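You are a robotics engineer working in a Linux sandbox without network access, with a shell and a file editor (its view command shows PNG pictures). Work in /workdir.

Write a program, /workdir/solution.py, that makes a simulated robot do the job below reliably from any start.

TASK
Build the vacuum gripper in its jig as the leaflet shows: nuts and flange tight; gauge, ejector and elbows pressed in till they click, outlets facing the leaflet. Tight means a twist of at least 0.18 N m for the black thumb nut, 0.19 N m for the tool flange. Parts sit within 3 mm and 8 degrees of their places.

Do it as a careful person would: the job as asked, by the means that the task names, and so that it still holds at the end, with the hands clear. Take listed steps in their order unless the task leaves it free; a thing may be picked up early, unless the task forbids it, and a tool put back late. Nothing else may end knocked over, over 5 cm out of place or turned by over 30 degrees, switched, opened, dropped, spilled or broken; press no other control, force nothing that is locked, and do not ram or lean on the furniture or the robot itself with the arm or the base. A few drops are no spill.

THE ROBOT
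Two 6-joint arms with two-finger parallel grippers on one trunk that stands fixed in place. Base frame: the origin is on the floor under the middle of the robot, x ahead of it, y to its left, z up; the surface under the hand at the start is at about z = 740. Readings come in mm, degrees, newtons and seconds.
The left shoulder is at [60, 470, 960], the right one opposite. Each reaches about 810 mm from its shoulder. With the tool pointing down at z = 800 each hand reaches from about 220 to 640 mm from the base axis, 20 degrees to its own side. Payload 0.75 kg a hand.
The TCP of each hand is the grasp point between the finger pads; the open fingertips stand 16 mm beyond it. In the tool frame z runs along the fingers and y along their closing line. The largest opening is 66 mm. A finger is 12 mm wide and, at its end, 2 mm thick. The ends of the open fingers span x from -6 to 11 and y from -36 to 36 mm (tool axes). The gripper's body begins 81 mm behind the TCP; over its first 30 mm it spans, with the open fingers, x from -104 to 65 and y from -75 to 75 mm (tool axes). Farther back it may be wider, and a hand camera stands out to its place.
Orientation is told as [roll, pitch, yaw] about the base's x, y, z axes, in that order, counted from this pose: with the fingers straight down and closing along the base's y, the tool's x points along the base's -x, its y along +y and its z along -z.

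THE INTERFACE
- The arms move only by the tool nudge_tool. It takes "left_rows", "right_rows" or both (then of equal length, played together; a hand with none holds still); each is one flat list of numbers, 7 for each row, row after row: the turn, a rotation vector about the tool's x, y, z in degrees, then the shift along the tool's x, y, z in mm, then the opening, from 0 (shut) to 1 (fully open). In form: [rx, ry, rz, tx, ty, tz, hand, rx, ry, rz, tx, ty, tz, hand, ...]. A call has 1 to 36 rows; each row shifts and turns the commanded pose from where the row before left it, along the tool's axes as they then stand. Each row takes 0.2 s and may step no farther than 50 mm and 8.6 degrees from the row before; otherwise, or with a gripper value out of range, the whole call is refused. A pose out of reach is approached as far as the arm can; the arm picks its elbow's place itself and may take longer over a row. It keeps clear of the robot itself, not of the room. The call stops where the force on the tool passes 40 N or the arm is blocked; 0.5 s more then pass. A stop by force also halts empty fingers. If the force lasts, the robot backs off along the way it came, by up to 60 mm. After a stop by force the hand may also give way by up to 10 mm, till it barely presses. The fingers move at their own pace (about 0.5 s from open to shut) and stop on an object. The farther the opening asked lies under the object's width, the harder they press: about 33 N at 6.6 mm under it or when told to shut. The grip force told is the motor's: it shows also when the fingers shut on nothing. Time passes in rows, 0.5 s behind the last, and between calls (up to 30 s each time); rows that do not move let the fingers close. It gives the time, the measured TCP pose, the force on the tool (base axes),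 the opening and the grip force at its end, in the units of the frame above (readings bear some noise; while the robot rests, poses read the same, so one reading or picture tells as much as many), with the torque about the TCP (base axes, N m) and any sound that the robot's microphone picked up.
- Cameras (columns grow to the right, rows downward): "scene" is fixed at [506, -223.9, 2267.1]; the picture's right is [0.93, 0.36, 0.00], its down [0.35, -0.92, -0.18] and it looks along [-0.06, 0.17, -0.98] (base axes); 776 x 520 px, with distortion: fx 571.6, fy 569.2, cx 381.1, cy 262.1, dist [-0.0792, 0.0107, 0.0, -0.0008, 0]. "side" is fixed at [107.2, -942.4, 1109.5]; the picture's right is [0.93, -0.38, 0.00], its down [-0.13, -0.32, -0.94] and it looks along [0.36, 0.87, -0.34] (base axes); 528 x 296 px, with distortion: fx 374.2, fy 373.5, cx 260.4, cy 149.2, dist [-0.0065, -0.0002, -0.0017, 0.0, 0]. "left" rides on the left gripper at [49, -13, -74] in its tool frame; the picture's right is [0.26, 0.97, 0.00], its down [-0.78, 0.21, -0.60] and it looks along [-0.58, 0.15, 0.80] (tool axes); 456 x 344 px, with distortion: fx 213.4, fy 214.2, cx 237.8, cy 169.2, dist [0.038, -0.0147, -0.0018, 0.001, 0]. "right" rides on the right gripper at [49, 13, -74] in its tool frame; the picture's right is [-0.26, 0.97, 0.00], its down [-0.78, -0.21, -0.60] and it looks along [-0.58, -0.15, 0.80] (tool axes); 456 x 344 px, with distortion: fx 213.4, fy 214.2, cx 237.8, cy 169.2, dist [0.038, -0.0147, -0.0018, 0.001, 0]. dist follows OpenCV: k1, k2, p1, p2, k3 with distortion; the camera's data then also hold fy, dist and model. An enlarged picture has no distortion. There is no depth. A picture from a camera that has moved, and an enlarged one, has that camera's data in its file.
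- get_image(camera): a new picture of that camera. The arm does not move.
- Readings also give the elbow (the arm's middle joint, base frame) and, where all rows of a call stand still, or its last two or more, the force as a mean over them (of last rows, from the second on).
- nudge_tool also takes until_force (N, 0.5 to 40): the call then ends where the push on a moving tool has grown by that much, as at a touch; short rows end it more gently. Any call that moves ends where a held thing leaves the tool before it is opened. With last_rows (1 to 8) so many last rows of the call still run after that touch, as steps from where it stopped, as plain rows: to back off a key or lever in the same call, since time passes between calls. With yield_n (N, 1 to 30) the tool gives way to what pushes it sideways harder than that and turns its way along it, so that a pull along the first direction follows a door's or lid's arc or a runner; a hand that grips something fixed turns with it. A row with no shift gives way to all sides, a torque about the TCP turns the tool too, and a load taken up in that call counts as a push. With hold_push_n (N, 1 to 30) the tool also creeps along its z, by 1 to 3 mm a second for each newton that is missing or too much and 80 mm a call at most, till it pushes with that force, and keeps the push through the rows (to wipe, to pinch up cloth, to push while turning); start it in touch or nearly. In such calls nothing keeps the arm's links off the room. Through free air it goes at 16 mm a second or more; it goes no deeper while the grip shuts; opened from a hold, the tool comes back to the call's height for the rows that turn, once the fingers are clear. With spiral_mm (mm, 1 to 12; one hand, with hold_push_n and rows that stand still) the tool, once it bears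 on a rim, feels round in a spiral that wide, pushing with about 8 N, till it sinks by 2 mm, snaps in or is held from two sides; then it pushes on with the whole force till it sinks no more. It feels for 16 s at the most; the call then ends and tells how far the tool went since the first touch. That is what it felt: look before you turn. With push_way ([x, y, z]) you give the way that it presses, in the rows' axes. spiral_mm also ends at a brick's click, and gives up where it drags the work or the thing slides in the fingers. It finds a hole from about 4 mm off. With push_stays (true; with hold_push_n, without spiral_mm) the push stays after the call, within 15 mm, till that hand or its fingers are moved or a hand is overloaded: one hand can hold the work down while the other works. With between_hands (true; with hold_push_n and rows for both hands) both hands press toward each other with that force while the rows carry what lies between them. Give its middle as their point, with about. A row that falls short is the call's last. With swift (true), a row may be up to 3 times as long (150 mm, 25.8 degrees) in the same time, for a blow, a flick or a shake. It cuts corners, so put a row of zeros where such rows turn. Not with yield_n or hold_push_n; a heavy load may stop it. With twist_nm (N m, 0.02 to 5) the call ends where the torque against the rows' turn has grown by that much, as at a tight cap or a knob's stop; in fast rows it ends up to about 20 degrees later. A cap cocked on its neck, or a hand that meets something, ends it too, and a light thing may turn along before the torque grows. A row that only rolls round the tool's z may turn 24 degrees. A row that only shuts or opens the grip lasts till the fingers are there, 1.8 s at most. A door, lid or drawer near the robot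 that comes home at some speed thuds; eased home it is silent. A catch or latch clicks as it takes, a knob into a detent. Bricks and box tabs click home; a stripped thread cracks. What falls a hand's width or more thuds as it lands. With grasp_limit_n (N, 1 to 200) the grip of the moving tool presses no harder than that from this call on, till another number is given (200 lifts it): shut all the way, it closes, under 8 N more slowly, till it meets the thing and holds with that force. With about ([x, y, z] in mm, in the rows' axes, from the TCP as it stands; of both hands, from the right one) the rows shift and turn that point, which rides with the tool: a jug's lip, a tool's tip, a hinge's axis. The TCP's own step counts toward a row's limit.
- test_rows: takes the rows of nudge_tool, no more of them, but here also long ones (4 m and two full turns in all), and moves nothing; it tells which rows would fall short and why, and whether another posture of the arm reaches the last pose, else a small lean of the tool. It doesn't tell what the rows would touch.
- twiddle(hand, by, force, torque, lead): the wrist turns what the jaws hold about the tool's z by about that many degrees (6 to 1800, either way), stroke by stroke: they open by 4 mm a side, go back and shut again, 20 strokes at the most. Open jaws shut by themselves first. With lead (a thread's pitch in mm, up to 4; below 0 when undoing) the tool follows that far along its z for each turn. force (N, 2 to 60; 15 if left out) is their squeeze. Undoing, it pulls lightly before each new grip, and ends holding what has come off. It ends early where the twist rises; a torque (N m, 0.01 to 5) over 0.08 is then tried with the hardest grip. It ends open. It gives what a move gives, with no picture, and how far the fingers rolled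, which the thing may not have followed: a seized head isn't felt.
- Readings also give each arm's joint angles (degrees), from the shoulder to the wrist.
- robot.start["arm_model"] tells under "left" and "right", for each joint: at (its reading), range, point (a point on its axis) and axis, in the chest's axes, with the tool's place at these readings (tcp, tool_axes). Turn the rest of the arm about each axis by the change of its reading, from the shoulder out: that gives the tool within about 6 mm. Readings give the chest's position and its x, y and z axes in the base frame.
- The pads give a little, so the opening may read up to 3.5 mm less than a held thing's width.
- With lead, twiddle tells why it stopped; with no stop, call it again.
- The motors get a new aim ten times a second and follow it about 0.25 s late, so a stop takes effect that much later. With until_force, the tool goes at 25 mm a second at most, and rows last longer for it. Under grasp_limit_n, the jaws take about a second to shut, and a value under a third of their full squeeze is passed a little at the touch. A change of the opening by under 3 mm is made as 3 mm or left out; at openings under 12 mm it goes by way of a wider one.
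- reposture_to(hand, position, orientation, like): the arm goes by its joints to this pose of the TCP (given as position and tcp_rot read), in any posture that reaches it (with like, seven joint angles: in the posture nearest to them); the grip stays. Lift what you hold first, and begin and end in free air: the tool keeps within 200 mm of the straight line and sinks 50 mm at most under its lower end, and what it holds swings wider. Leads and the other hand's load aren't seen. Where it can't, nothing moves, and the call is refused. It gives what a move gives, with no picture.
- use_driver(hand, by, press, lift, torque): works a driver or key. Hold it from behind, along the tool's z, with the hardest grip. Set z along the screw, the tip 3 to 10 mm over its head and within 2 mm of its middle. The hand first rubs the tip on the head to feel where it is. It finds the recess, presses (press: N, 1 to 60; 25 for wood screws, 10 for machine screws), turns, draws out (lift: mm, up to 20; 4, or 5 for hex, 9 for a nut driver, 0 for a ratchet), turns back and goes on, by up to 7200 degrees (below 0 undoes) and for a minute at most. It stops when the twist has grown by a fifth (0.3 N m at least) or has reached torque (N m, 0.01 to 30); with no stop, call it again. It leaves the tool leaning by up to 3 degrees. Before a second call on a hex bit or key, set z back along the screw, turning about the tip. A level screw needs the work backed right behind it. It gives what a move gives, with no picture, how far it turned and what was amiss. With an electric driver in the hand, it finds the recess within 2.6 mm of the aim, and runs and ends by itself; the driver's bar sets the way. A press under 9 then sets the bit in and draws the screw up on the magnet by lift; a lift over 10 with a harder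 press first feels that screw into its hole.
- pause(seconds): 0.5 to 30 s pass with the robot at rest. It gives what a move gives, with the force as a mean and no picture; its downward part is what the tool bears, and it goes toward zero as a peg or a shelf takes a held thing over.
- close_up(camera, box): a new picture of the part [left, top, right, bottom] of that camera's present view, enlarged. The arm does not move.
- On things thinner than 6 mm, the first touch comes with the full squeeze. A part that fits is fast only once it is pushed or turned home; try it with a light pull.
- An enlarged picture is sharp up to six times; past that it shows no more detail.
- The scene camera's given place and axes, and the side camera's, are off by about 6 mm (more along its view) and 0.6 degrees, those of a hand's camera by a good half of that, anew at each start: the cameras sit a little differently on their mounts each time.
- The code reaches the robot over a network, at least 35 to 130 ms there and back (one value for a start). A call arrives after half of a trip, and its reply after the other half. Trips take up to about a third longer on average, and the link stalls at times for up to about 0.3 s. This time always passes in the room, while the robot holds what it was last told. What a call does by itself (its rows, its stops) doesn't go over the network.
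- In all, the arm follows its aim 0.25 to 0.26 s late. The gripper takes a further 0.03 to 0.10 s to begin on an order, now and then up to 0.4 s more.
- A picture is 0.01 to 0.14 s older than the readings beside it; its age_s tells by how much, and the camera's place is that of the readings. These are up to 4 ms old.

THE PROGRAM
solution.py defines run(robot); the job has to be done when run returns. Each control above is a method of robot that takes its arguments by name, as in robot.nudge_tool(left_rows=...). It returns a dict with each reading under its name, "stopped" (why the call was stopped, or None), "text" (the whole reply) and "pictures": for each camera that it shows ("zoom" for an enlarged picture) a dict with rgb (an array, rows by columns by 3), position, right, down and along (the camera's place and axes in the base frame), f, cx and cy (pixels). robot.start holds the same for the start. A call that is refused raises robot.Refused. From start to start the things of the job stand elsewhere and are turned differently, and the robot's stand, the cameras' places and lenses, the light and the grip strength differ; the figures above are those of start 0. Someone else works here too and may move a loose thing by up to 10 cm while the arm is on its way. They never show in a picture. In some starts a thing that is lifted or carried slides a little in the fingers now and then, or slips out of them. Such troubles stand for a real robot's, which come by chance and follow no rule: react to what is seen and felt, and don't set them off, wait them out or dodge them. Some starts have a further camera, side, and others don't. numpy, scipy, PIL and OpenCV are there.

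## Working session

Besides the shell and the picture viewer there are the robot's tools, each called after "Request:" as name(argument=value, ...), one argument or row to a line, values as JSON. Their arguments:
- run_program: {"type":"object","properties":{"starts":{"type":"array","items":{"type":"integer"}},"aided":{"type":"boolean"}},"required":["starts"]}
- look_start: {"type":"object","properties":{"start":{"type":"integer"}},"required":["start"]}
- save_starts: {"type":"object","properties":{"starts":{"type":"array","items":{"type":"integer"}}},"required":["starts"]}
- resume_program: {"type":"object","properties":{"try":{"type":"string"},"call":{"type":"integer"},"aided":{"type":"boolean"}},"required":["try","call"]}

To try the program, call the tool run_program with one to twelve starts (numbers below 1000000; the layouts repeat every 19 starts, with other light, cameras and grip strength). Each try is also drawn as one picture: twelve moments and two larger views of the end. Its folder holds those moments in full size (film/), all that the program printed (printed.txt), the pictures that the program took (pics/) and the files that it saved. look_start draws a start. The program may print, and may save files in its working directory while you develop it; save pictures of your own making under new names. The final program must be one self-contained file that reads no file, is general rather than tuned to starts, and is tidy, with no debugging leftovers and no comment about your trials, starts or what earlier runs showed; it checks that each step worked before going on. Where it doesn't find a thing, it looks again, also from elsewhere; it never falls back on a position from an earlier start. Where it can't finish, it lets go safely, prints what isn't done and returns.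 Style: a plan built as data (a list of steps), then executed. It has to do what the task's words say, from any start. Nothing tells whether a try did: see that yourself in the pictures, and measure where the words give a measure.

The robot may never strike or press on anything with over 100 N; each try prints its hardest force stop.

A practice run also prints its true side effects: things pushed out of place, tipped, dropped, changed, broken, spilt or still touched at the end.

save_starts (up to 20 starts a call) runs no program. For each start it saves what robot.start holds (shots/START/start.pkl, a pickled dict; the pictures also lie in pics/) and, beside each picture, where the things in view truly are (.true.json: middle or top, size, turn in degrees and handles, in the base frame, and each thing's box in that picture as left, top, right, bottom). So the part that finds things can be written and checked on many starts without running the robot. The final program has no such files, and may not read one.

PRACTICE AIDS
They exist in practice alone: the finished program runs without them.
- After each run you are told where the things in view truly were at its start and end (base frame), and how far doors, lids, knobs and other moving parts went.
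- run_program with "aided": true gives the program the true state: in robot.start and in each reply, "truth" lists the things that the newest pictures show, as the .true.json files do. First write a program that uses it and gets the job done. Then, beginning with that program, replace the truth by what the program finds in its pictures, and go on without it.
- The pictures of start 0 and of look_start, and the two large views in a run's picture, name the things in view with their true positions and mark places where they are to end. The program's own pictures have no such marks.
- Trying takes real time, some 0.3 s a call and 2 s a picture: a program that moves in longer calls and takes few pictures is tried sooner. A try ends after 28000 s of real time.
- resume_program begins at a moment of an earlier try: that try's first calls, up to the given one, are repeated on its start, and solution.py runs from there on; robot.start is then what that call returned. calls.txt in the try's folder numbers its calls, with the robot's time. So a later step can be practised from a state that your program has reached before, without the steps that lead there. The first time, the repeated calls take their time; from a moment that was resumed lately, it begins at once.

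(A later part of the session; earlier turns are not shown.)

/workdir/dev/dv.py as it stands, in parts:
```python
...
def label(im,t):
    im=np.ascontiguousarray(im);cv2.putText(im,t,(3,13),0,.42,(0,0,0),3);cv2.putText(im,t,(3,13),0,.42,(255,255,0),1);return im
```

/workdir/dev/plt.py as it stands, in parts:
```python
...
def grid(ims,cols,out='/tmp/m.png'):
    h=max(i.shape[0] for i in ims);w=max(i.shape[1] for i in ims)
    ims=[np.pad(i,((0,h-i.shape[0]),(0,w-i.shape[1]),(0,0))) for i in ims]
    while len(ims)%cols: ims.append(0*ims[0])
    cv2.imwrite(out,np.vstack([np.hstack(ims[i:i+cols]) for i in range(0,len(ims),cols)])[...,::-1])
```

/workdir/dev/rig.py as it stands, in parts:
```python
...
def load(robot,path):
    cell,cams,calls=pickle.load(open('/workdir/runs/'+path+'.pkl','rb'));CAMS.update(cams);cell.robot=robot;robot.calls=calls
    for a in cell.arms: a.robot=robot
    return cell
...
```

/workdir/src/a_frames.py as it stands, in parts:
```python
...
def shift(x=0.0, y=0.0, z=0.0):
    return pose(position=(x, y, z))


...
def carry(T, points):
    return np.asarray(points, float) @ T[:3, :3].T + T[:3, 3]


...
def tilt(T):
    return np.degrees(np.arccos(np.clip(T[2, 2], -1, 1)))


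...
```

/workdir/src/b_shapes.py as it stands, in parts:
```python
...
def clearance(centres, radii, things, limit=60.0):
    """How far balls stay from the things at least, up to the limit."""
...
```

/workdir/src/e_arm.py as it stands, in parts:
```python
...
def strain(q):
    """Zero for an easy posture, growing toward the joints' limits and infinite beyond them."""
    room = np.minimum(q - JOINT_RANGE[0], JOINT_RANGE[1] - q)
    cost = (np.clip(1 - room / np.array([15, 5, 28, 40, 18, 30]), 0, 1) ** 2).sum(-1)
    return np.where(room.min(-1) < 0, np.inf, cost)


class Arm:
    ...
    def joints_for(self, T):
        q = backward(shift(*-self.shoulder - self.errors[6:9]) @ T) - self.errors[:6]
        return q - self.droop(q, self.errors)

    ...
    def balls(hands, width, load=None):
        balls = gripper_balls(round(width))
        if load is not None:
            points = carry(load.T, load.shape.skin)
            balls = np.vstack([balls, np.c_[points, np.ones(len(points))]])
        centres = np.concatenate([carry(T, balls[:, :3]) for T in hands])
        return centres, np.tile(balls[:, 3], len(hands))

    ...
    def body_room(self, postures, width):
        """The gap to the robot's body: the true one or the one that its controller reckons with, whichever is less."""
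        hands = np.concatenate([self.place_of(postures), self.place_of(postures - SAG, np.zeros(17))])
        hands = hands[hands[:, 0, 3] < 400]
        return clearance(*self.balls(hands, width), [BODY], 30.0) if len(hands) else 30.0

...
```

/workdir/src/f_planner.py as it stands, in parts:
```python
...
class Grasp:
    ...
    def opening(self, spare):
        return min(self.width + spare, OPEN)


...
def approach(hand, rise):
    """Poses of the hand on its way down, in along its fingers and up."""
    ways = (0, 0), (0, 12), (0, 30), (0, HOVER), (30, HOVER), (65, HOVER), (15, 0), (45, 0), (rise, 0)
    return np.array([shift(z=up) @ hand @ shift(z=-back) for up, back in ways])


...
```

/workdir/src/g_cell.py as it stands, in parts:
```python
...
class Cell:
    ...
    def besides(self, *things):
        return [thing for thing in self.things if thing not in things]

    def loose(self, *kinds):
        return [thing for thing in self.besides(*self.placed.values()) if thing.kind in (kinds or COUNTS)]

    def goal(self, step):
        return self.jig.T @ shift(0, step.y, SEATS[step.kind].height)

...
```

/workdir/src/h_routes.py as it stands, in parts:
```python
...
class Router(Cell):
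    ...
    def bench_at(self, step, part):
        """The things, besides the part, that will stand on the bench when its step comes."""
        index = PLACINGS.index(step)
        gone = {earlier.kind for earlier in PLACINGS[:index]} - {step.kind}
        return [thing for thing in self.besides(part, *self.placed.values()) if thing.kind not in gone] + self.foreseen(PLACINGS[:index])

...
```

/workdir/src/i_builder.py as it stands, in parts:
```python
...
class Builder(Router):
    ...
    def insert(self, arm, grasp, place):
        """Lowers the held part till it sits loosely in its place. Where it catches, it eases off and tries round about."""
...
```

Request:
run_program(
  starts=[95,97,100,103,104,106,108,111],
)

```text
start 95: the program ran to its end; ended at 2473 s after 1682 calls; force stops 0; side effects: none; picture: runs/031_start95/film.png
truly, at the start (base frame, mm): suction plunger middle [691.0, 283.0, 788.0], turned -151.0 degrees; blue spring middle [530.0, 293.0, 756.0], turned -170.0 degrees; suction plunger middle [437.0, 322.0, 788.0], turned 93.0 degrees; blue spring middle [430.0, 544.0, 756.0], turned 105.0 degrees; suction plunger middle [317.0, 191.0, 788.0], turned 164.0 degrees; blue spring middle [313.0, 358.0, 756.0], turned 104.0 degrees; suction plunger middle [258.0, 477.0, 788.0], turned -143.0 degrees; blue spring middle [539.0, 497.0, 756.0], turned -169.0 degrees; vacuum bar middle [542.0, 51.0, 750.0], turned -87.0 degrees; black thumb nut middle [603.0, -385.0, 747.0], turned -18.0 degrees; black thumb nut middle [546.0, -384.0, 747.0], turned -170.0 degrees; black thumb nut middle [238.0, -98.0, 747.0], turned -14.0 degrees; black thumb nut middle [329.0, -146.0, 747.0], turned 163.0 degrees; tool flange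 middle [323.0, 95.0, 766.0], turned 61.0 degrees; vacuum gauge middle [261.0, -397.0, 763.0], turned 18.0 degrees; vacuum ejector middle [485.0, -184.0, 750.0], turned -41.0 degrees
truly, at the end (base frame, mm): suction plunger middle [421.0, 186.0, 796.0], turned -92.0 degrees; blue spring middle [420.0, 185.0, 792.0], turned -97.0 degrees; suction plunger middle [420.0, 5.0, 796.0], turned -2.0 degrees; blue spring middle [419.0, 5.0, 792.0], turned -36.0 degrees; suction plunger middle [420.0, 95.0, 796.0], turned 88.0 degrees; blue spring middle [419.0, -86.0, 792.0], turned -80.0 degrees; suction plunger middle [419.0, -86.0, 796.0], turned -2.0 degrees; blue spring middle [420.0, 95.0, 792.0], turned -124.0 degrees; vacuum bar middle [420.0, 50.0, 818.0], turned -90.0 degrees; black thumb nut middle [419.0, -86.0, 835.0], turned 102.0 degrees; black thumb nut middle [420.0, 5.0, 835.0], turned 98.0 degrees; black thumb nut middle [420.0, 95.0, 835.0], turned 147.0 degrees; black thumb nut middle [421.0, 186.0, 835.0], turned -127.0 degrees; tool flange middle [420.0, 50.0, 842.0], turned 101.0 degrees; vacuum gauge middle [421.0, 141.0, 839.0], turned -102.0 degrees; vacuum ejector middle [431.0, -40.0, 836.0], turned -91.0 degrees
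place the nut at +135 mm: the fingers did not get round the nut
The vacuum gripper is built.

start 97: the program ran to its end; ended at 2882 s after 1922 calls; force stops 0; side effects: none; picture: runs/031_start97/film.png
truly, at the start (base frame, mm): suction plunger middle [561.0, 532.0, 788.0], turned -99.0 degrees; blue spring middle [491.0, 307.0, 756.0], turned 20.0 degrees; suction plunger middle [302.0, 551.0, 788.0], turned -38.0 degrees; blue spring middle [286.0, 425.0, 756.0], turned -148.0 degrees; suction plunger middle [327.0, 70.0, 788.0], turned -127.0 degrees; blue spring middle [584.0, 375.0, 756.0], turned -155.0 degrees; suction plunger middle [345.0, 372.0, 788.0], turned -105.0 degrees; blue spring middle [254.0, 299.0, 756.0], turned -156.0 degrees; vacuum bar middle [566.0, 63.0, 750.0], turned -81.0 degrees; black thumb nut middle [311.0, -43.0, 747.0], turned -96.0 degrees; black thumb nut middle [241.0, -65.0, 747.0], turned -154.0 degrees; black thumb nut middle [266.0, -246.0, 747.0], turned 120.0 degrees; black thumb nut middle [330.0, -303.0, 747.0], turned 150.0 degrees; tool flange middle [313.0, -128.0, 766.0], turned -48.0 degrees; vacuum gauge middle [615.0, -246.0, 763.0], turned 92.0 degrees; vacuum ejector middle [575.0, -405.0, 750.0], turned 77.0 degrees
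truly, at the end (base frame, mm): suction plunger middle [420.0, 186.0, 796.0], turned -91.0 degrees; blue spring middle [421.0, 5.0, 792.0], turned 14.0 degrees; suction plunger middle [420.0, -86.0, 796.0], turned 89.0 degrees; blue spring middle [420.0, -86.0, 792.0], turned 39.0 degrees; suction plunger middle [420.0, 5.0, 796.0], turned -1.0 degrees; blue spring middle [420.0, 95.0, 792.0], turned 35.0 degrees; suction plunger middle [420.0, 95.0, 796.0], turned 89.0 degrees; blue spring middle [420.0, 185.0, 792.0], turned -161.0 degrees; vacuum bar middle [420.0, 50.0, 818.0], turned -90.0 degrees; black thumb nut middle [420.0, 5.0, 835.0], turned -115.0 degrees; black thumb nut middle [420.0, 95.0, 835.0], turned -175.0 degrees; black thumb nut middle [420.0, 186.0, 835.0], turned 120.0 degrees; black thumb nut middle [420.0, -86.0, 835.0], turned 167.0 degrees; tool flange middle [420.0, 50.0, 842.0], turned -126.0 degrees; vacuum gauge middle [420.0, 141.0, 839.0], turned 135.0 degrees; vacuum ejector middle [432.0, -40.0, 836.0], turned -91.0 degrees
place the gauge at +90 mm: the hand met something
place the ejector at -90 mm: the ejector is not held as planned
The vacuum gripper is built.

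start 100: the program ran to its end; ended at 662 s after 550 calls; force stops 0; side effects: none; picture: runs/031_start100/film.png
truly, at the start (base frame, mm): suction plunger middle [283.0, 239.0, 788.0], turned -52.0 degrees; blue spring middle [289.0, 323.0, 756.0], turned 28.0 degrees; suction plunger middle [383.0, 595.0, 788.0], turned 169.0 degrees; blue spring middle [359.0, 417.0, 756.0], turned 149.0 degrees; suction plunger middle [260.0, 464.0, 788.0], turned -9.0 degrees; blue spring middle [363.0, 473.0, 756.0], turned -12.0 degrees; suction plunger middle [548.0, 345.0, 788.0], turned -101.0 degrees; blue spring middle [243.0, 625.0, 756.0], turned -121.0 degrees; vacuum bar middle [440.0, 157.0, 750.0], turned 93.0 degrees; black thumb nut middle [209.0, -87.0, 747.0], turned -36.0 degrees; black thumb nut middle [539.0, -217.0, 747.0], turned -16.0 degrees; black thumb nut middle [272.0, -176.0, 747.0], turned 167.0 degrees; black thumb nut middle [203.0, -254.0, 747.0], turned -51.0 degrees; tool flange middle [225.0, 137.0, 766.0], turned 38.0 degrees; vacuum gauge middle [315.0, -77.0, 763.0], turned -79.0 degrees; vacuum ejector middle [232.0, 18.0, 750.0], turned 23.0 degrees
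truly, at the end (base frame, mm): suction plunger middle [370.0, 104.0, 796.0], turned 180.0 degrees; blue spring middle [370.0, 14.0, 792.0], turned 163.0 degrees; suction plunger middle [371.0, 14.0, 796.0], turned -90.0 degrees; blue spring middle [369.0, 195.0, 792.0], turned 159.0 degrees; suction plunger middle [369.0, 285.0, 796.0], turned 180.0 degrees; blue spring middle [371.0, 105.0, 792.0], turned -11.0 degrees; suction plunger middle [370.0, 195.0, 796.0], turned -1.0 degrees; blue spring middle [370.0, 285.0, 792.0], turned 41.0 degrees; vacuum bar middle [440.0, 157.0, 750.0], turned 93.0 degrees; black thumb nut middle [209.0, -87.0, 747.0], turned -36.0 degrees; black thumb nut middle [280.0, -40.0, 747.0], turned -177.0 degrees; black thumb nut middle [272.0, -176.0, 747.0], turned 167.0 degrees; black thumb nut middle [203.0, -254.0, 747.0], turned -51.0 degrees; tool flange middle [225.0, 137.0, 766.0], turned 38.0 degrees; vacuum gauge middle [315.0, -77.0, 763.0], turned -79.0 degrees; vacuum ejector middle [232.0, 18.0, 750.0], turned 23.0 degrees
place the bar at +0 mm: no hand can take the bar to its place
place the bar at +0 mm: no hand can take the bar to its place
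place the bar at +0 mm: no hand can take the bar to its place
place the bar at +0 mm: no hand can take the bar to its place
place the bar at +0 mm: no hand can take the bar to its place
Not done: place the bar at +0 mm; place the nut at -45 mm; tighten the nut at -45 mm; place the nut at +45 mm; tighten the nut at +45 mm; place the nut at -135 mm; tighten the nut at -135 mm; place the nut at +135 mm; tighten the nut at +135 mm; place the flange at +0 mm; tighten the flange at +0 mm; place the gauge at +90 mm; press the gauge at +90 mm; place the ejector at -90 mm; press the ejector at -90 mm; place the elbow at +177 mm; press the elbow at +177 mm; place the elbow at -177 mm; press the elbow at -177 mm

start 103: the program ran to its end; ended at 1062 s after 761 calls; force stops 0; side effects: none; picture: runs/031_start103/film.png
truly, at the start (base frame, mm): suction plunger middle [282.0, 585.0, 788.0], turned -165.0 degrees; blue spring middle [586.0, 152.0, 756.0], turned -127.0 degrees; suction plunger middle [627.0, 436.0, 788.0], turned 130.0 degrees; blue spring middle [330.0, 398.0, 756.0], turned -145.0 degrees; suction plunger middle [523.0, 120.0, 788.0], turned 64.0 degrees; blue spring middle [517.0, 452.0, 756.0], turned 130.0 degrees; suction plunger middle [442.0, 386.0, 788.0], turned 148.0 degrees; blue spring middle [599.0, 208.0, 756.0], turned 3.0 degrees; vacuum bar middle [264.0, 77.0, 750.0], turned 89.0 degrees; black thumb nut middle [321.0, -82.0, 747.0], turned -113.0 degrees; black thumb nut middle [577.0, -47.0, 747.0], turned 115.0 degrees; black thumb nut middle [598.0, -184.0, 747.0], turned 156.0 degrees; black thumb nut middle [270.0, -417.0, 747.0], turned -176.0 degrees; tool flange middle [512.0, 207.0, 766.0], turned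 83.0 degrees; vacuum gauge middle [335.0, -308.0, 760.0], turned 90.0 degrees; vacuum ejector middle [479.0, -43.0, 753.0], turned 168.0 degrees
truly, at the end (base frame, mm): suction plunger middle [420.0, 145.0, 796.0], turned 90.0 degrees; blue spring middle [420.0, 236.0, 792.0], turned -7.0 degrees; suction plunger middle [420.0, -36.0, 796.0], turned 90.0 degrees; blue spring middle [420.0, 146.0, 792.0], turned -128.0 degrees; suction plunger middle [420.0, 236.0, 796.0], turned 180.0 degrees; blue spring middle [420.0, 55.0, 792.0], turned -10.0 degrees; suction plunger middle [420.0, 55.0, 796.0], turned 0.0 degrees; blue spring middle [420.0, -36.0, 792.0], turned -12.0 degrees; vacuum bar middle [264.0, 77.0, 750.0], turned 89.0 degrees; black thumb nut middle [541.0, 321.0, 747.0], turned -29.0 degrees; black thumb nut middle [577.0, -47.0, 747.0], turned 115.0 degrees; black thumb nut middle [598.0, -184.0, 747.0], turned 156.0 degrees; black thumb nut middle [573.0, 411.0, 747.0], turned -100.0 degrees; tool flange middle [512.0, 207.0, 766.0], turned 83.0 degrees; vacuum gauge middle [412.0, 411.0, 763.0], turned 32.0 degrees; vacuum ejector middle [635.0, -311.0, 750.0], turned 70.0 degrees
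place the bar at +0 mm: the gauge is not where it was
place the bar at +0 mm: no hand can take the bar to its place
place the bar at +0 mm: no hand can take the bar to its place
place the bar at +0 mm: no hand can take the bar to its place
place the bar at +0 mm: no hand can take the bar to its place
Not done: place the bar at +0 mm; place the nut at -45 mm; tighten the nut at -45 mm; place the nut at +45 mm; tighten the nut at +45 mm; place the nut at -135 mm; tighten the nut at -135 mm; place the nut at +135 mm; tighten the nut at +135 mm; place the flange at +0 mm; tighten the flange at +0 mm; place the gauge at +90 mm; press the gauge at +90 mm; place the ejector at -90 mm; press the ejector at -90 mm; place the elbow at +177 mm; press the elbow at +177 mm; place the elbow at -177 mm; press the elbow at -177 mm

start 104: the program ran to its end; ended at 2698 s after 1892 calls; force stops 0; side effects: none; picture: runs/031_start104/film.png
truly, at the start (base frame, mm): suction plunger middle [367.0, 126.0, 788.0], turned -69.0 degrees; blue spring middle [587.0, 322.0, 756.0], turned -46.0 degrees; suction plunger middle [422.0, 446.0, 788.0], turned 121.0 degrees; blue spring middle [652.0, 119.0, 756.0], turned 81.0 degrees; suction plunger middle [403.0, 293.0, 788.0], turned -71.0 degrees; blue spring middle [564.0, 257.0, 756.0], turned -109.0 degrees; suction plunger middle [575.0, 385.0, 788.0], turned 117.0 degrees; blue spring middle [523.0, 554.0, 756.0], turned -21.0 degrees; vacuum bar middle [567.0, 25.0, 750.0], turned -95.0 degrees; black thumb nut middle [342.0, -207.0, 747.0], turned 89.0 degrees; black thumb nut middle [353.0, 14.0, 747.0], turned 144.0 degrees; black thumb nut middle [378.0, -260.0, 747.0], turned -10.0 degrees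; black thumb nut middle [720.0, -289.0, 747.0], turned -34.0 degrees; tool flange middle [668.0, -111.0, 766.0], turned -138.0 degrees; vacuum gauge middle [379.0, -66.0, 763.0], turned 155.0 degrees; vacuum ejector middle [305.0, -406.0, 750.0], turned -153.0 degrees
truly, at the end (base frame, mm): suction plunger middle [469.0, -86.0, 796.0], turned -91.0 degrees; blue spring middle [471.0, 96.0, 792.0], turned 155.0 degrees; suction plunger middle [469.0, 5.0, 796.0], turned -1.0 degrees; blue spring middle [471.0, 186.0, 792.0], turned 21.0 degrees; suction plunger middle [470.0, 186.0, 796.0], turned -1.0 degrees; blue spring middle [470.0, -86.0, 792.0], turned -67.0 degrees; suction plunger middle [470.0, 95.0, 796.0], turned 89.0 degrees; blue spring middle [469.0, 5.0, 792.0], turned 88.0 degrees; vacuum bar middle [470.0, 50.0, 818.0], turned -90.0 degrees; black thumb nut middle [470.0, 95.0, 835.0], turned 11.0 degrees; black thumb nut middle [469.0, 5.0, 835.0], turned 28.0 degrees; black thumb nut middle [469.0, -86.0, 835.0], turned -13.0 degrees; black thumb nut middle [470.0, 186.0, 835.0], turned -174.0 degrees; tool flange middle [470.0, 50.0, 842.0], turned -171.0 degrees; vacuum gauge middle [471.0, 141.0, 839.0], turned 141.0 degrees; vacuum ejector middle [481.0, -40.0, 836.0], turned -91.0 degrees
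The vacuum gripper is built.

start 106: the program ran to its end; ended at 2434 s after 2040 calls; force stops 0; side effects: none; picture: runs/031_start106/film.png
truly, at the start (base frame, mm): suction plunger middle [658.0, 160.0, 788.0], turned 61.0 degrees; blue spring middle [590.0, 96.0, 756.0], turned 68.0 degrees; suction plunger middle [465.0, 256.0, 788.0], turned 56.0 degrees; blue spring middle [385.0, 5.0, 756.0], turned -139.0 degrees; suction plunger middle [649.0, 291.0, 788.0], turned -86.0 degrees; blue spring middle [673.0, 455.0, 756.0], turned -5.0 degrees; suction plunger middle [510.0, 427.0, 788.0], turned 1.0 degrees; blue spring middle [382.0, 79.0, 756.0], turned -17.0 degrees; vacuum bar middle [646.0, -140.0, 750.0], turned 93.0 degrees; black thumb nut middle [294.0, 6.0, 747.0], turned -78.0 degrees; black thumb nut middle [339.0, -520.0, 747.0], turned 9.0 degrees; black thumb nut middle [367.0, -214.0, 747.0], turned -92.0 degrees; black thumb nut middle [311.0, -135.0, 747.0], turned 61.0 degrees; tool flange middle [547.0, -102.0, 766.0], turned 61.0 degrees; vacuum gauge middle [320.0, -291.0, 760.0], turned -94.0 degrees; vacuum ejector middle [565.0, -521.0, 750.0], turned -4.0 degrees
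truly, at the end (base frame, mm): suction plunger middle [470.0, 136.0, 796.0], turned 90.0 degrees; blue spring middle [470.0, 136.0, 792.0], turned 113.0 degrees; suction plunger middle [470.0, -45.0, 796.0], turned 90.0 degrees; blue spring middle [470.0, -45.0, 792.0], turned -48.0 degrees; suction plunger middle [469.0, -136.0, 796.0], turned -90.0 degrees; blue spring middle [469.0, -136.0, 792.0], turned -20.0 degrees; suction plunger middle [470.0, 45.0, 796.0], turned -90.0 degrees; blue spring middle [470.0, 45.0, 792.0], turned -20.0 degrees; vacuum bar middle [646.0, -140.0, 750.0], turned 93.0 degrees; black thumb nut middle [294.0, 6.0, 747.0], turned -78.0 degrees; black thumb nut middle [339.0, -520.0, 747.0], turned 9.0 degrees; black thumb nut middle [367.0, -214.0, 747.0], turned -92.0 degrees; black thumb nut middle [311.0, -135.0, 747.0], turned 61.0 degrees; tool flange middle [547.0, -102.0, 766.0], turned 61.0 degrees; vacuum gauge middle [320.0, -291.0, 760.0], turned -94.0 degrees; vacuum ejector middle [581.0, -408.0, 750.0], turned -169.0 degrees
place the bar at +0 mm: the bar was handed on too often
place the bar at +0 mm: the bar was handed on too often
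place the bar at +0 mm: the bar was handed on too often
place the bar at +0 mm: the bar was handed on too often
place the bar at +0 mm: the bar was handed on too often
Not done: place the bar at +0 mm; place the nut at -45 mm; tighten the nut at -45 mm; place the nut at +45 mm; tighten the nut at +45 mm; place the nut at -135 mm; tighten the nut at -135 mm; place the nut at +135 mm; tighten the nut at +135 mm; place the flange at +0 mm; tighten the flange at +0 mm; place the gauge at +90 mm; press the gauge at +90 mm; place the ejector at -90 mm; press the ejector at -90 mm; place the elbow at +177 mm; press the elbow at +177 mm; place the elbow at -177 mm; press the elbow at -177 mm

start 108: the program ran to its end; ended at 875 s after 738 calls; force stops 0; side effects: none; picture: runs/031_start108/film.png
truly, at the start (base frame, mm): suction plunger middle [399.0, 33.0, 788.0], turned 58.0 degrees; blue spring middle [338.0, 51.0, 756.0], turned 0.0 degrees; suction plunger middle [417.0, 193.0, 788.0], turned 180.0 degrees; blue spring middle [488.0, 352.0, 756.0], turned -52.0 degrees; suction plunger middle [621.0, 373.0, 788.0], turned 89.0 degrees; blue spring middle [684.0, 349.0, 756.0], turned -40.0 degrees; suction plunger middle [378.0, 452.0, 788.0], turned -97.0 degrees; blue spring middle [510.0, 428.0, 756.0], turned 150.0 degrees; vacuum bar middle [629.0, 95.0, 750.0], turned -92.0 degrees; black thumb nut middle [394.0, -71.0, 747.0], turned -33.0 degrees; black thumb nut middle [484.0, -539.0, 747.0], turned -13.0 degrees; black thumb nut middle [348.0, -184.0, 747.0], turned -110.0 degrees; black thumb nut middle [398.0, -302.0, 747.0], turned -30.0 degrees; tool flange middle [690.0, -401.0, 766.0], turned -137.0 degrees; vacuum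 gauge middle [420.0, -192.0, 763.0], turned -29.0 degrees; vacuum ejector middle [685.0, -337.0, 750.0], turned 126.0 degrees
truly, at the end (base frame, mm): suction plunger middle [520.0, -45.0, 796.0], turned 91.0 degrees; blue spring middle [519.0, -45.0, 792.0], turned -16.0 degrees; suction plunger middle [519.0, 45.0, 796.0], turned -90.0 degrees; blue spring middle [520.0, -135.0, 792.0], turned 83.0 degrees; suction plunger middle [520.0, 136.0, 796.0], turned 90.0 degrees; blue spring middle [520.0, 136.0, 792.0], turned -82.0 degrees; suction plunger middle [520.0, -135.0, 796.0], turned 0.0 degrees; blue spring middle [519.0, 46.0, 792.0], turned -69.0 degrees; vacuum bar middle [629.0, 95.0, 750.0], turned -92.0 degrees; black thumb nut middle [394.0, -71.0, 747.0], turned -33.0 degrees; black thumb nut middle [484.0, -539.0, 747.0], turned -13.0 degrees; black thumb nut middle [348.0, -184.0, 747.0], turned -110.0 degrees; black thumb nut middle [398.0, -302.0, 747.0], turned -30.0 degrees; tool flange middle [380.0, 131.0, 766.0], turned -15.0 degrees; vacuum gauge middle [420.0, -192.0, 763.0], turned -29.0 degrees; vacuum ejector middle [380.0, 39.0, 750.0], turned -169.0 degrees
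make room: the elbow is not held as planned
place the bar at +0 mm: no hand can take the bar to its place
place the bar at +0 mm: no hand can take the bar to its place
place the bar at +0 mm: no hand can take the bar to its place
place the bar at +0 mm: no hand can take the bar to its place
place the bar at +0 mm: no hand can take the bar to its place
Not done: place the bar at +0 mm; place the nut at -45 mm; tighten the nut at -45 mm; place the nut at +45 mm; tighten the nut at +45 mm; place the nut at -135 mm; tighten the nut at -135 mm; place the nut at +135 mm; tighten the nut at +135 mm; place the flange at +0 mm; tighten the flange at +0 mm; place the gauge at +90 mm; press the gauge at +90 mm; place the ejector at -90 mm; press the ejector at -90 mm; place the elbow at +177 mm; press the elbow at +177 mm; place the elbow at -177 mm; press the elbow at -177 mm

start 111: the program ran to its end; ended at 2531 s after 1677 calls; force stops 0; side effects: none; picture: runs/031_start111/film.png
truly, at the start (base frame, mm): suction plunger middle [324.0, 386.0, 788.0], turned -108.0 degrees; blue spring middle [436.0, 321.0, 756.0], turned -126.0 degrees; suction plunger middle [477.0, 481.0, 788.0], turned -168.0 degrees; blue spring middle [260.0, 60.0, 756.0], turned 116.0 degrees; suction plunger middle [265.0, 219.0, 788.0], turned 98.0 degrees; blue spring middle [345.0, 202.0, 756.0], turned -75.0 degrees; suction plunger middle [612.0, 458.0, 788.0], turned -35.0 degrees; blue spring middle [511.0, 216.0, 756.0], turned -5.0 degrees; vacuum bar middle [571.0, 209.0, 750.0], turned 86.0 degrees; black thumb nut middle [532.0, -115.0, 747.0], turned -47.0 degrees; black thumb nut middle [310.0, 119.0, 747.0], turned 123.0 degrees; black thumb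 nut middle [282.0, -253.0, 747.0], turned 86.0 degrees; black thumb nut middle [314.0, -125.0, 747.0], turned 145.0 degrees; tool flange middle [509.0, -471.0, 766.0], turned 155.0 degrees; vacuum gauge middle [311.0, -387.0, 763.0], turned 155.0 degrees; vacuum ejector middle [243.0, -93.0, 750.0], turned 164.0 degrees
truly, at the end (base frame, mm): suction plunger middle [420.0, -86.0, 796.0], turned 89.0 degrees; blue spring middle [421.0, 4.0, 792.0], turned -101.0 degrees; suction plunger middle [420.0, 95.0, 796.0], turned 88.0 degrees; blue spring middle [420.0, -85.0, 792.0], turned -47.0 degrees; suction plunger middle [421.0, 5.0, 796.0], turned 179.0 degrees; blue spring middle [421.0, 185.0, 792.0], turned 18.0 degrees; suction plunger middle [420.0, 186.0, 796.0], turned 178.0 degrees; blue spring middle [419.0, 95.0, 792.0], turned -91.0 degrees; vacuum bar middle [420.0, 50.0, 818.0], turned -90.0 degrees; black thumb nut middle [420.0, 186.0, 835.0], turned 24.0 degrees; black thumb nut middle [421.0, 5.0, 835.0], turned 50.0 degrees; black thumb nut middle [420.0, -86.0, 835.0], turned 37.0 degrees; black thumb nut middle [420.0, 95.0, 835.0], turned -126.0 degrees; tool flange middle [420.0, 50.0, 842.0], turned -95.0 degrees; vacuum gauge middle [420.0, 140.0, 839.0], turned 66.0 degrees; vacuum ejector middle [431.0, -41.0, 836.0], turned -90.0 degrees
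The vacuum gripper is built.
```

```bash
cd /workdir; for s in 95 97 104 111; do tail -1 runs/031_start$s/out.txt; grep -E 'hidden|search|no nut' runs/031_start$s/out.txt; done; for s in 100 103 106 108; do echo == $s; grep -E 'hidden|search' runs/031_start$s/out.txt; sed -n '/STEP 10/,$p' runs/031_start$s/out.txt | grep -E 'STEP|hop|pull |survey|!!!|END' | cut -c1-330 | head -12; done
```

```text
END call 1682 t 2473 real 2693
hidden [ 611.67 -398.21    7.05]
  search nut [ 610.57 -394.9     7.05] 6.845113902711516e-05
END call 1922 t 2882 real 3083
hidden [242.78 -69.68   7.05]
  search nut [242.29 -69.66   7.05] 4.83646003794037e-05
END call 1892 t 2698 real 2880
hidden [ 719.92 -288.8     7.05]
  search nut [ 720.33 -292.91    7.05] 1.7455443435103742e-05
END call 1677 t 2531 real 2694
hidden [ 540.49 -115.6     7.05]
  search nut [ 540.84 -116.29    7.05] 3.11831985477923e-05
== 100
hidden [ 553.93 -226.      7.05]
  search nut [ 553.44 -223.44    7.05] 5.0747489672952076e-05
STEP 10 place the bar at +0 mm  call 431 t 532 real 516 cpu 37
  hop c431 elbow right g31 lean 0/0 from [ 509. -361.    9.] to [ 606. -296.    9.] yaw 0
  hop c459 nut right g1 lean 12/12 from [ 554. -226.    0.] to [294. -45.   0.] yaw -30
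!!! place the bar at +0 mm: no hand can take the bar to its place ['perform', 'place'] call 488
  survey c505 jig(382,143) hol(408,-203) bar(453,150) lea(732,15) fla(236,130) gau(327,-84) eje(244,11/90) nut(284,-184) elb(588,57/90) elb(619,-318/90) nut(292,-46) nut(221,-93) nut(215,-261)
!!! place the bar at +0 mm: no hand can take the bar to its place ['perform', 'place'] call 505
  survey c520 jig(382,143) hol(408,-203) bar(453,150) lea(732,15) fla(236,130) gau(327,-84) eje(244,11/90) nut(284,-184) elb(588,57/90) elb(619,-318/90) nut(292,-46) nut(221,-93) nut(215,-261)
!!! place the bar at +0 mm: no hand can take the bar to its place ['perform', 'place'] call 520
  survey c535 jig(382,143) hol(408,-203) bar(453,150) lea(732,15) fla(236,130) gau(327,-84) eje(244,11/90) nut(284,-184) elb(588,56/90) elb(619,-318/90) nut(292,-46) nut(221,-93) nut(215,-261)
!!! place the bar at +0 mm: no hand can take the bar to its place ['perform', 'place'] call 535
  survey c550 jig(382,143) hol(408,-203) bar(453,150) lea(732,15) fla(236,130) gau(327,-84) eje(244,11/90) elb(588,57/90) nut(284,-184) elb(619,-318/90) nut(292,-46) nut(221,-93) nut(215,-261)
!!! place the bar at +0 mm: no hand can take the bar to its place ['perform', 'place'] call 550
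== 103
hidden [ 576.67 -187.47    7.05]
  search nut [ 578.65 -188.46    7.05] 7.263100130307922e-05
STEP 10 place the bar at +0 mm  call 513 t 622 real 589 cpu 37
  hop c513 nut right g1 lean 12/12 from [ 252. -421.    0.] to [326.   0.   0.] yaw 0
  hop c543 elbow right g31 lean 0/0 from [ 253. -174.    9.] to [ 478. -431.    9.] yaw 0
  hop c572 nut left g1 lean 12/12 from [302. -87.   0.] to [518. 315.   0.] yaw 45
  hop c611 gauge right g16 lean 0/0 from [ 339. -312.   20.] to [ 346. -146.   20.] yaw -75
!!! place the bar at +0 mm: the gauge is not where it was ['transfer', 'reach_for', 'measure'] call 616
  survey c628 jig(399,94) hol(431,-286) bar(244,71) lea(740,87) eje(614,-313/90) fla(490,201) elb(489,-446/90) nut(517,314) elb(583,-446/90) nut(576,-187) nut(555,-51) gau(249,-310/90) nut(328,3)
  hop c628 gauge right g13 lean 15/0 from [ 272. -316.   20.] to [ 346. -146.   20.] yaw 78
  hop c657 gauge left g8 lean 47/45 from [ 346. -146.   20.] to [390. 405.   0.] yaw 45
  hop c695 nut left g2 lean 12/12 from [328.   3.   0.] to [550. 405.   0.] yaw 59
!!! place the bar at +0 mm: no hand can take the bar to its place ['perform', 'place'] call 726
  survey c739 jig(399,94) hol(431,-286) bar(244,71) lea(740,87) eje(614,-313/90) gau(389,403) fla(490,201) nut(549,403) elb(489,-446/90) nut(517,314) elb(583,-446/90) nut(576,-187) nut(555,-51)
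== 106
hidden [ 342.88 -516.47    7.05]
STEP 10 place the bar at +0 mm  call 577 t 690 real 644 cpu 38
  hop c577 elbow right g32 lean 20/20 from [ 590. -424.    9.] to [370. 107.   9.] yaw -59
  hop c611 ejector right g49 lean 0/0 from [ 569. -540.   10.] to [ 571. -430.   10.] yaw 0
  hop c644 ejector right g49 lean 0/0 from [ 571. -430.   10.] to [ 571. -430.   10.] yaw 0
  hop c671 ejector right g49 lean 0/0 from [ 571. -430.   10.] to [ 571. -430.   10.] yaw 0
  hop c702 ejector right g49 lean 0/0 from [ 571. -430.   10.] to [ 571. -430.   10.] yaw 0
  hop c726 ejector right g49 lean 0/0 from [ 571. -430.   10.] to [ 571. -430.   10.] yaw 0
  hop c752 ejector right g49 lean 0/0 from [ 571. -430.   10.] to [ 571. -430.   10.] yaw 0
  hop c781 ejector right g49 lean 0/0 from [ 571. -430.   10.] to [ 571. -430.   10.] yaw 0
  hop c812 ejector right g49 lean 0/0 from [ 571. -430.   10.] to [ 571. -430.   10.] yaw 0
  hop c847 ejector right g49 lean 0/0 from [ 571. -430.   10.] to [ 571. -430.   10.] yaw 0
!!! place the bar at +0 mm: the bar was handed on too often ['perform', 'place'] call 874
== 108
hidden [ 494.49 -536.      7.05]
  search nut [ 494.95 -532.53    7.05] 2.4964668441096088e-05
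STEP 10 place the bar at +0 mm  call 604 t 728 real 666 cpu 44
  hop c604 ejector right g66 lean 22/22 from [ 691. -312.   10.] to [379.  65.  10.] yaw 0
  hop c633 flange right g6 lean 33/33 from [ 702. -398.   -0.] to [390. 135.   0.] yaw -90
!!! place the bar at +0 mm: no hand can take the bar to its place ['perform', 'place'] call 672
  survey c690 jig(532,6) hol(556,-341) bar(642,101) lea(789,9) gau(430,-186) fla(391,138) eje(391,46/90) elb(425,-121/89) elb(439,-458/89) nut(494,-535) nut(359,-177) nut(409,-297) nut(405,-64)
!!! place the bar at +0 mm: no hand can take the bar to its place ['perform', 'place'] call 690
  survey c706 jig(532,6) hol(556,-341) bar(642,101) lea(789,9) gau(430,-186) fla(391,138) eje(391,46/90) elb(439,-458/89) elb(425,-121/89) nut(494,-535) nut(359,-177) nut(409,-297) nut(405,-64)
!!! place the bar at +0 mm: no hand can take the bar to its place ['perform', 'place'] call 706
  survey c722 jig(532,6) hol(556,-341) bar(642,101) lea(789,9) gau(430,-186) fla(391,138) eje(391,46/90) elb(439,-458/89) elb(425,-121/89) nut(494,-536) nut(359,-177) nut(409,-297) nut(405,-64)
!!! place the bar at +0 mm: no hand can take the bar to its place ['perform', 'place'] call 722
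  survey c738 jig(532,6) hol(556,-341) bar(642,101) lea(789,9) fla(391,138) gau(430,-186) eje(391,46/90) elb(425,-121/89) elb(439,-459/89) nut(359,-177) nut(494,-536) nut(409,-297) nut(405,-64)
!!! place the bar at +0 mm: no hand can take the bar to its place ['perform', 'place'] call 738
```

View /workdir/runs/031_start95/film.png

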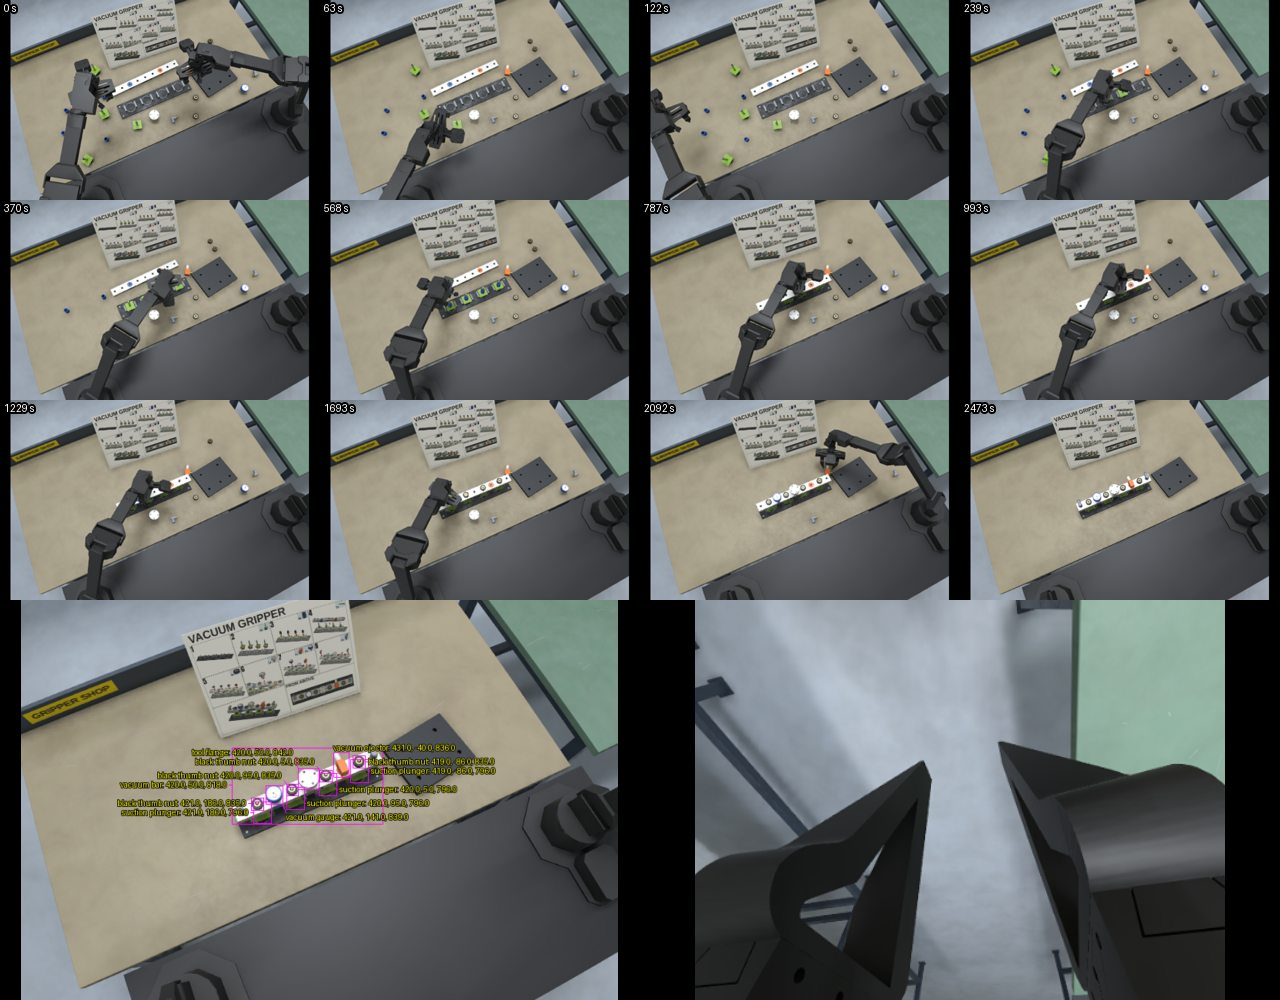

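```bash
cd /workdir; cat dev/lay.py; cat > dev/ck.py <<'E'
import os;os.environ['OMP_NUM_THREADS']=os.environ['OPENBLAS_NUM_THREADS']='1'
import sys;sys.path.insert(0,'/workdir/dev')
import dv
from dv import *
def ck(run,i): return pickle.load(open(glob.glob('/workdir/runs/%s*'%run)[0]+'/ck%d.pkl'%i,'rb'))[0]
def draw(things,extra=(),txt='',k=.42):
    im=np.full((int(960*k),int(1500*k),3),205,np.uint8);P=lambda p:np.int32(np.c_[(750-p[:,1])*k,(960-p[:,0])*k]*16)
    for y in(470,-470):
        for r in(600,740): cv2.circle(im,tuple(P(np.array([[60,y]]))[0]),int(r*k*16),(255,255,255),1,cv2.LINE_AA,4)
    for t in [BODY]+sorted(things,key=lambda t:t.T[2,3]):
        for s in t.shape.solids: cv2.fillConvexPoly(im,cv2.convexHull(P(carry(t.T,s.corners))),s.colour if t.kind!='leaflet' else (240,240,200),cv2.LINE_AA,4)
    for t in extra: cv2.polylines(im,[cv2.convexHull(P(carry(t.T,t.shape.corners)))],True,(255,0,0),1,cv2.LINE_AA,4)
    return label(im,txt)
E
python3 - <<'E'
import sys;sys.path.insert(0,'/workdir/dev')
from ck import *
ims=[]
for s in(100,103,106,108):
    b=ck('031_start%d'%s,10);ims.append(draw(b.things,txt=str(s)));print(s,b.near_edge,[a.errors[:9].round(1) for a in b.arms])
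grid(ims,2,'/tmp/lay.png')
E
```

```text
import sys;sys.path.insert(0,'/workdir/dev')
from off import *
sel=[int(a) for a in sys.argv[1:]];ims=[]
for s,v,kn in mosaics():
    if s%19 in sel:
        im=v.rgb.copy()
        for y in (470,-470):
            c=v.project([60,y,0]);cv2.circle(im,tuple(int(a) for a in c),int(600/GRAIN),(255,0,0),2)
        ims.append(label(cv2.resize(im[180:,130:-130],None,fx=.36,fy=.36,interpolation=cv2.INTER_AREA),str(s%19)))
grid(ims,2,'/tmp/lay.png')
100 209.4000000000001 [array([-1.1,  0.8, -0.6,  3.6,  1.2,  2.2, 13.4, -8.7,  0.4]), array([ 0.4, -0.1, -0.3, -1.2,  2.4,  1.5, 19.5, -5.4, -2.5])]
103 182.80000000000007 [array([ -0.6,  -0.2,   0.3,   2.4,  -3.4,   4.5, -32.1,  -8.6,   0.5]), array([  0.4,  -0.4,   0.3,  -0.6,   1.3,   0.8, -14.6,  -5.9,   0.6])]
106 254.20000000000005 [array([ 0.9,  0.2,  0.2, -2.3, -2.5,  4.7, -6.4,  3.3,  2.3]), array([-0.7, -0.3, -0.2,  2.2, -0. , -0.9,  2.6,  1.2, -1.1])]
108 313.0 [array([ 1.5, -0.9,  0.6, -5.3, -0.4, -1. , 12.6, 10.6, -1.7]), array([-0.2, -0.5,  0.3, -0. , -1.4,  2.3,  6.4,  8.8, -0.8])]
```

View /tmp/lay.png

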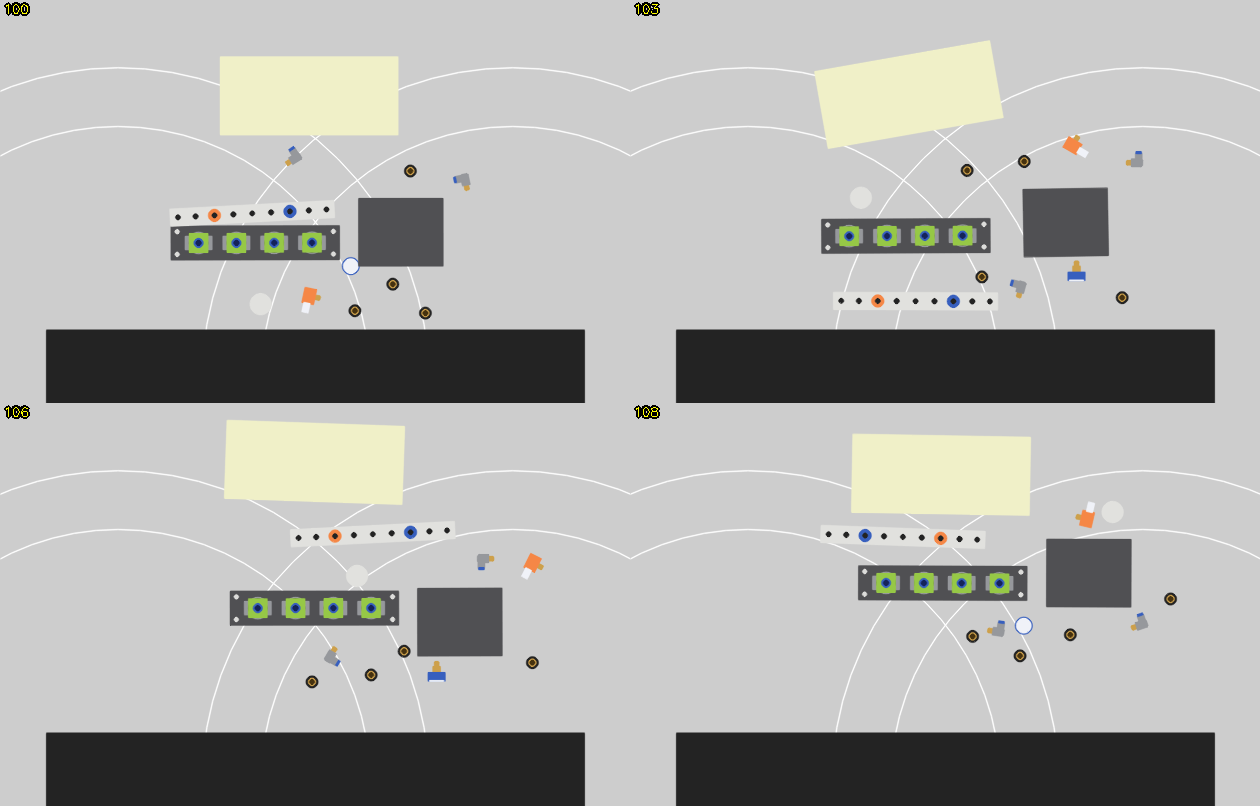

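```bash
cd /workdir; cat > /tmp/d.py <<'E'
import sys;sys.path.insert(0,'/workdir/dev')
from ck import *
def why(b,T,things,rise,grasps):
    out=[]
    for gi,g in enumerate(grasps):
        h=T@g.hand
        for a in b.arms:
            st=[float(strain(a.joints_for(x))) for x in (h,h@shift(z=-HOVER),shift(z=rise)@h)]
            if st[0]==np.inf: continue
            hands=approach(h,rise);c,r=Arm.balls(hands,g.opening(7))
            gp=min((clearance(c,r,[t],14.),t.kind) for t in things)
            out.append('g%d%s l%d st%s %s%.0f body%.0f'%(gi,a.side[0],180-tilt(h),np.round(st,1),gp[1][:3],gp[0],a.body_room(a.joints_for(hands),g.opening(7))))
    return out
step=PLAN[10]
for s in(100,103,106,108):
    b=ck('031_start%d'%s,10);bar=b.loose('bar')[0];print('==',s,len(GRASPS['bar']))
    print(' start',*why(b,bar.T,b.besides(bar),45,GRASPS['bar']),sep='\n   ')
    print(' goal',*why(b,b.goal(step),b.bench_at(step,bar),62,GRASPS['bar']),sep='\n   ')
E
python3 /tmp/d.py
```

```text
== 100 14
 start
   g0l l0 st[0. 0. 0.] plu1 body30
   g1l l11 st[0. 0. 0.] plu-10 body30
   g2l l12 st[0. 0. 0.] plu-15 body30
   g3l l21 st[0. 0. 0.] plu-19 body30
   g4l l22 st[0. 0. 0.] plu-12 body30
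   g5l l32 st[0. 0. 0.] plu-14 body30
   g6l l33 st[0.1 inf 0.1] plu-16 body30
   g7l l0 st[0. 0. 0.] plu-8 body30
   g8l l12 st[0.1 0.  0. ] plu-4 body30
   g9l l11 st[0. 0. 0.] plu-19 body30
   g10l l22 st[0.1 0.1 0.1] plu-16 body30
   g11l l21 st[0. 0. 0.] plu-13 body30
   g12l l33 st[0.2 1.3 0.2] plu-10 body30
   g13l l32 st[0. 0. 0.] plu-17 body30
 goal
   g0l l0 st[0. 0. 0.] eje14 body30
   g1l l11 st[0.1 0.1 0.1] eje14 body30
   g2l l12 st[0. 0. 0.] eje14 body30
   g3l l21 st[0.2 0.2 0.1] eje14 body30
   g4l l22 st[0. 0. 0.] eje14 body30
   g5l l32 st[0.3 0.2 0.2] eje14 body30
   g5r l32 st[0.5 0.  0.9] eje14 body30
   g6l l33 st[0. 0. 0.] plu-12 body30
   g7l l0 st[0. 0. 0.] eje14 body30
   g8l l12 st[0. 0. 0.] eje14 body30
   g9l l11 st[0. 0. 0.] eje14 body30
   g10l l22 st[0. 0. 0.] eje14 body30
   g11l l21 st[0. 0. 0.] eje14 body30
   g12l l33 st[0. 0. 0.] eje14 body30
   g13l l32 st[0. 0. 0.] plu-12 body30
   g13r l32 st[0.3 0.  0.7] plu-12 body30
== 103 14
 start
   g0l l0 st[0. 0. 0.] eje14 body-6
   g0r l0 st[0.8 0.9 0.9] eje14 body-6
   g1l l12 st[0. 0. 0.] eje14 body-10
   g2l l11 st[0. 0. 0.] eje14 body-13
   g2r l11 st[0.4 0.4 0.5] eje14 body-13
   g3l l22 st[0.1 0.  0. ] eje14 body-14
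   g4l l21 st[0. 0. 0.] eje14 body-14
   g4r l21 st[0.1 0.1 0.2] eje14 body-14
   g5l l33 st[0.3 0.1 0.1] eje14 body-14
   g6l l32 st[0.  0.3 0. ] eje14 body-14
   g6r l32 st[0.5 0.3 0.2] eje14 body-14
   g7l l0 st[0.4 0.4 0.4] eje14 body-6
   g7r l0 st[0.3 0.4 0.3] eje14 body-6
   g8l l11 st[0.7 0.7 0.7] eje14 body-10
   g8r l11 st[0. 0. 0.] eje14 body-10
   g9l l12 st[0.1 0.1 0.1] eje14 body-13
   g10l l21 st[0.9 0.8 0.8] eje14 body-14
   g10r l21 st[0. 0. 0.] eje14 body-14
   g11l l22 st[0.2 0.  0. ] eje14 body-14
   g12l l32 st[0.9 1.  0.9] eje14 body-14
   g12r l32 st[0.4 0.3 0.2] eje14 body-14
   g13l l33 st[0.3 0.1 0.1] eje14 body-14
 goal
   g0l l0 st[0. 0. 0.] eje14 body30
   g1l l11 st[0.1 0.2 0.1] eje14 body30
   g2l l12 st[0. 0. 0.] eje14 body30
   g3l l21 st[0.3 inf 0.7] eje14 body30
   g4l l22 st[0. 0. 0.] eje14 body30
   g5r l32 st[0.2 0.  0.3] eje14 body30
   g6l l33 st[0. 0. 0.] plu-12 body30
   g7l l0 st[0. 0. 0.] eje14 body30
   g8l l12 st[0. 0. 0.] eje14 body30
   g9l l11 st[0.  0.1 0. ] eje14 body30
   g10l l22 st[0. 0. 0.] eje14 body30
   g11l l21 st[0.3 inf 0.9] eje14 body30
   g12l l33 st[0. 0. 0.] eje14 body30
   g13r l32 st[0.1 0.  0.2] plu-12 body30
== 106 14
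 start
 goal
   g1r l12 st[0.9 0.9 inf] eje14 body30
   g3r l22 st[0.1 0.  0.2] eje14 body30
   g4l l21 st[0.1 0.  0.2] eje14 body30
   g5r l33 st[0. 0. 0.] eje14 body30
   g6l l32 st[0. 0. 0.] plu-12 body30
   g9r l12 st[0.6 0.7 inf] eje14 body30
   g10l l21 st[0.1 0.  0.3] eje14 body30
   g11r l22 st[0.  0.  0.1] eje14 body30
   g12l l32 st[0. 0. 0.] eje14 body30
   g13r l33 st[0. 0. 0.] plu-12 body30
== 108 14
 start
 goal
   g5r l33 st[0.3 0.1 0.6] eje14 body30
   g6l l32 st[0.2 0.  0.5] plu-12 body30
   g12l l32 st[0.3 0.1 0.6] eje14 body30
   g13r l33 st[0.2 0.  0.5] plu-12 body30
```

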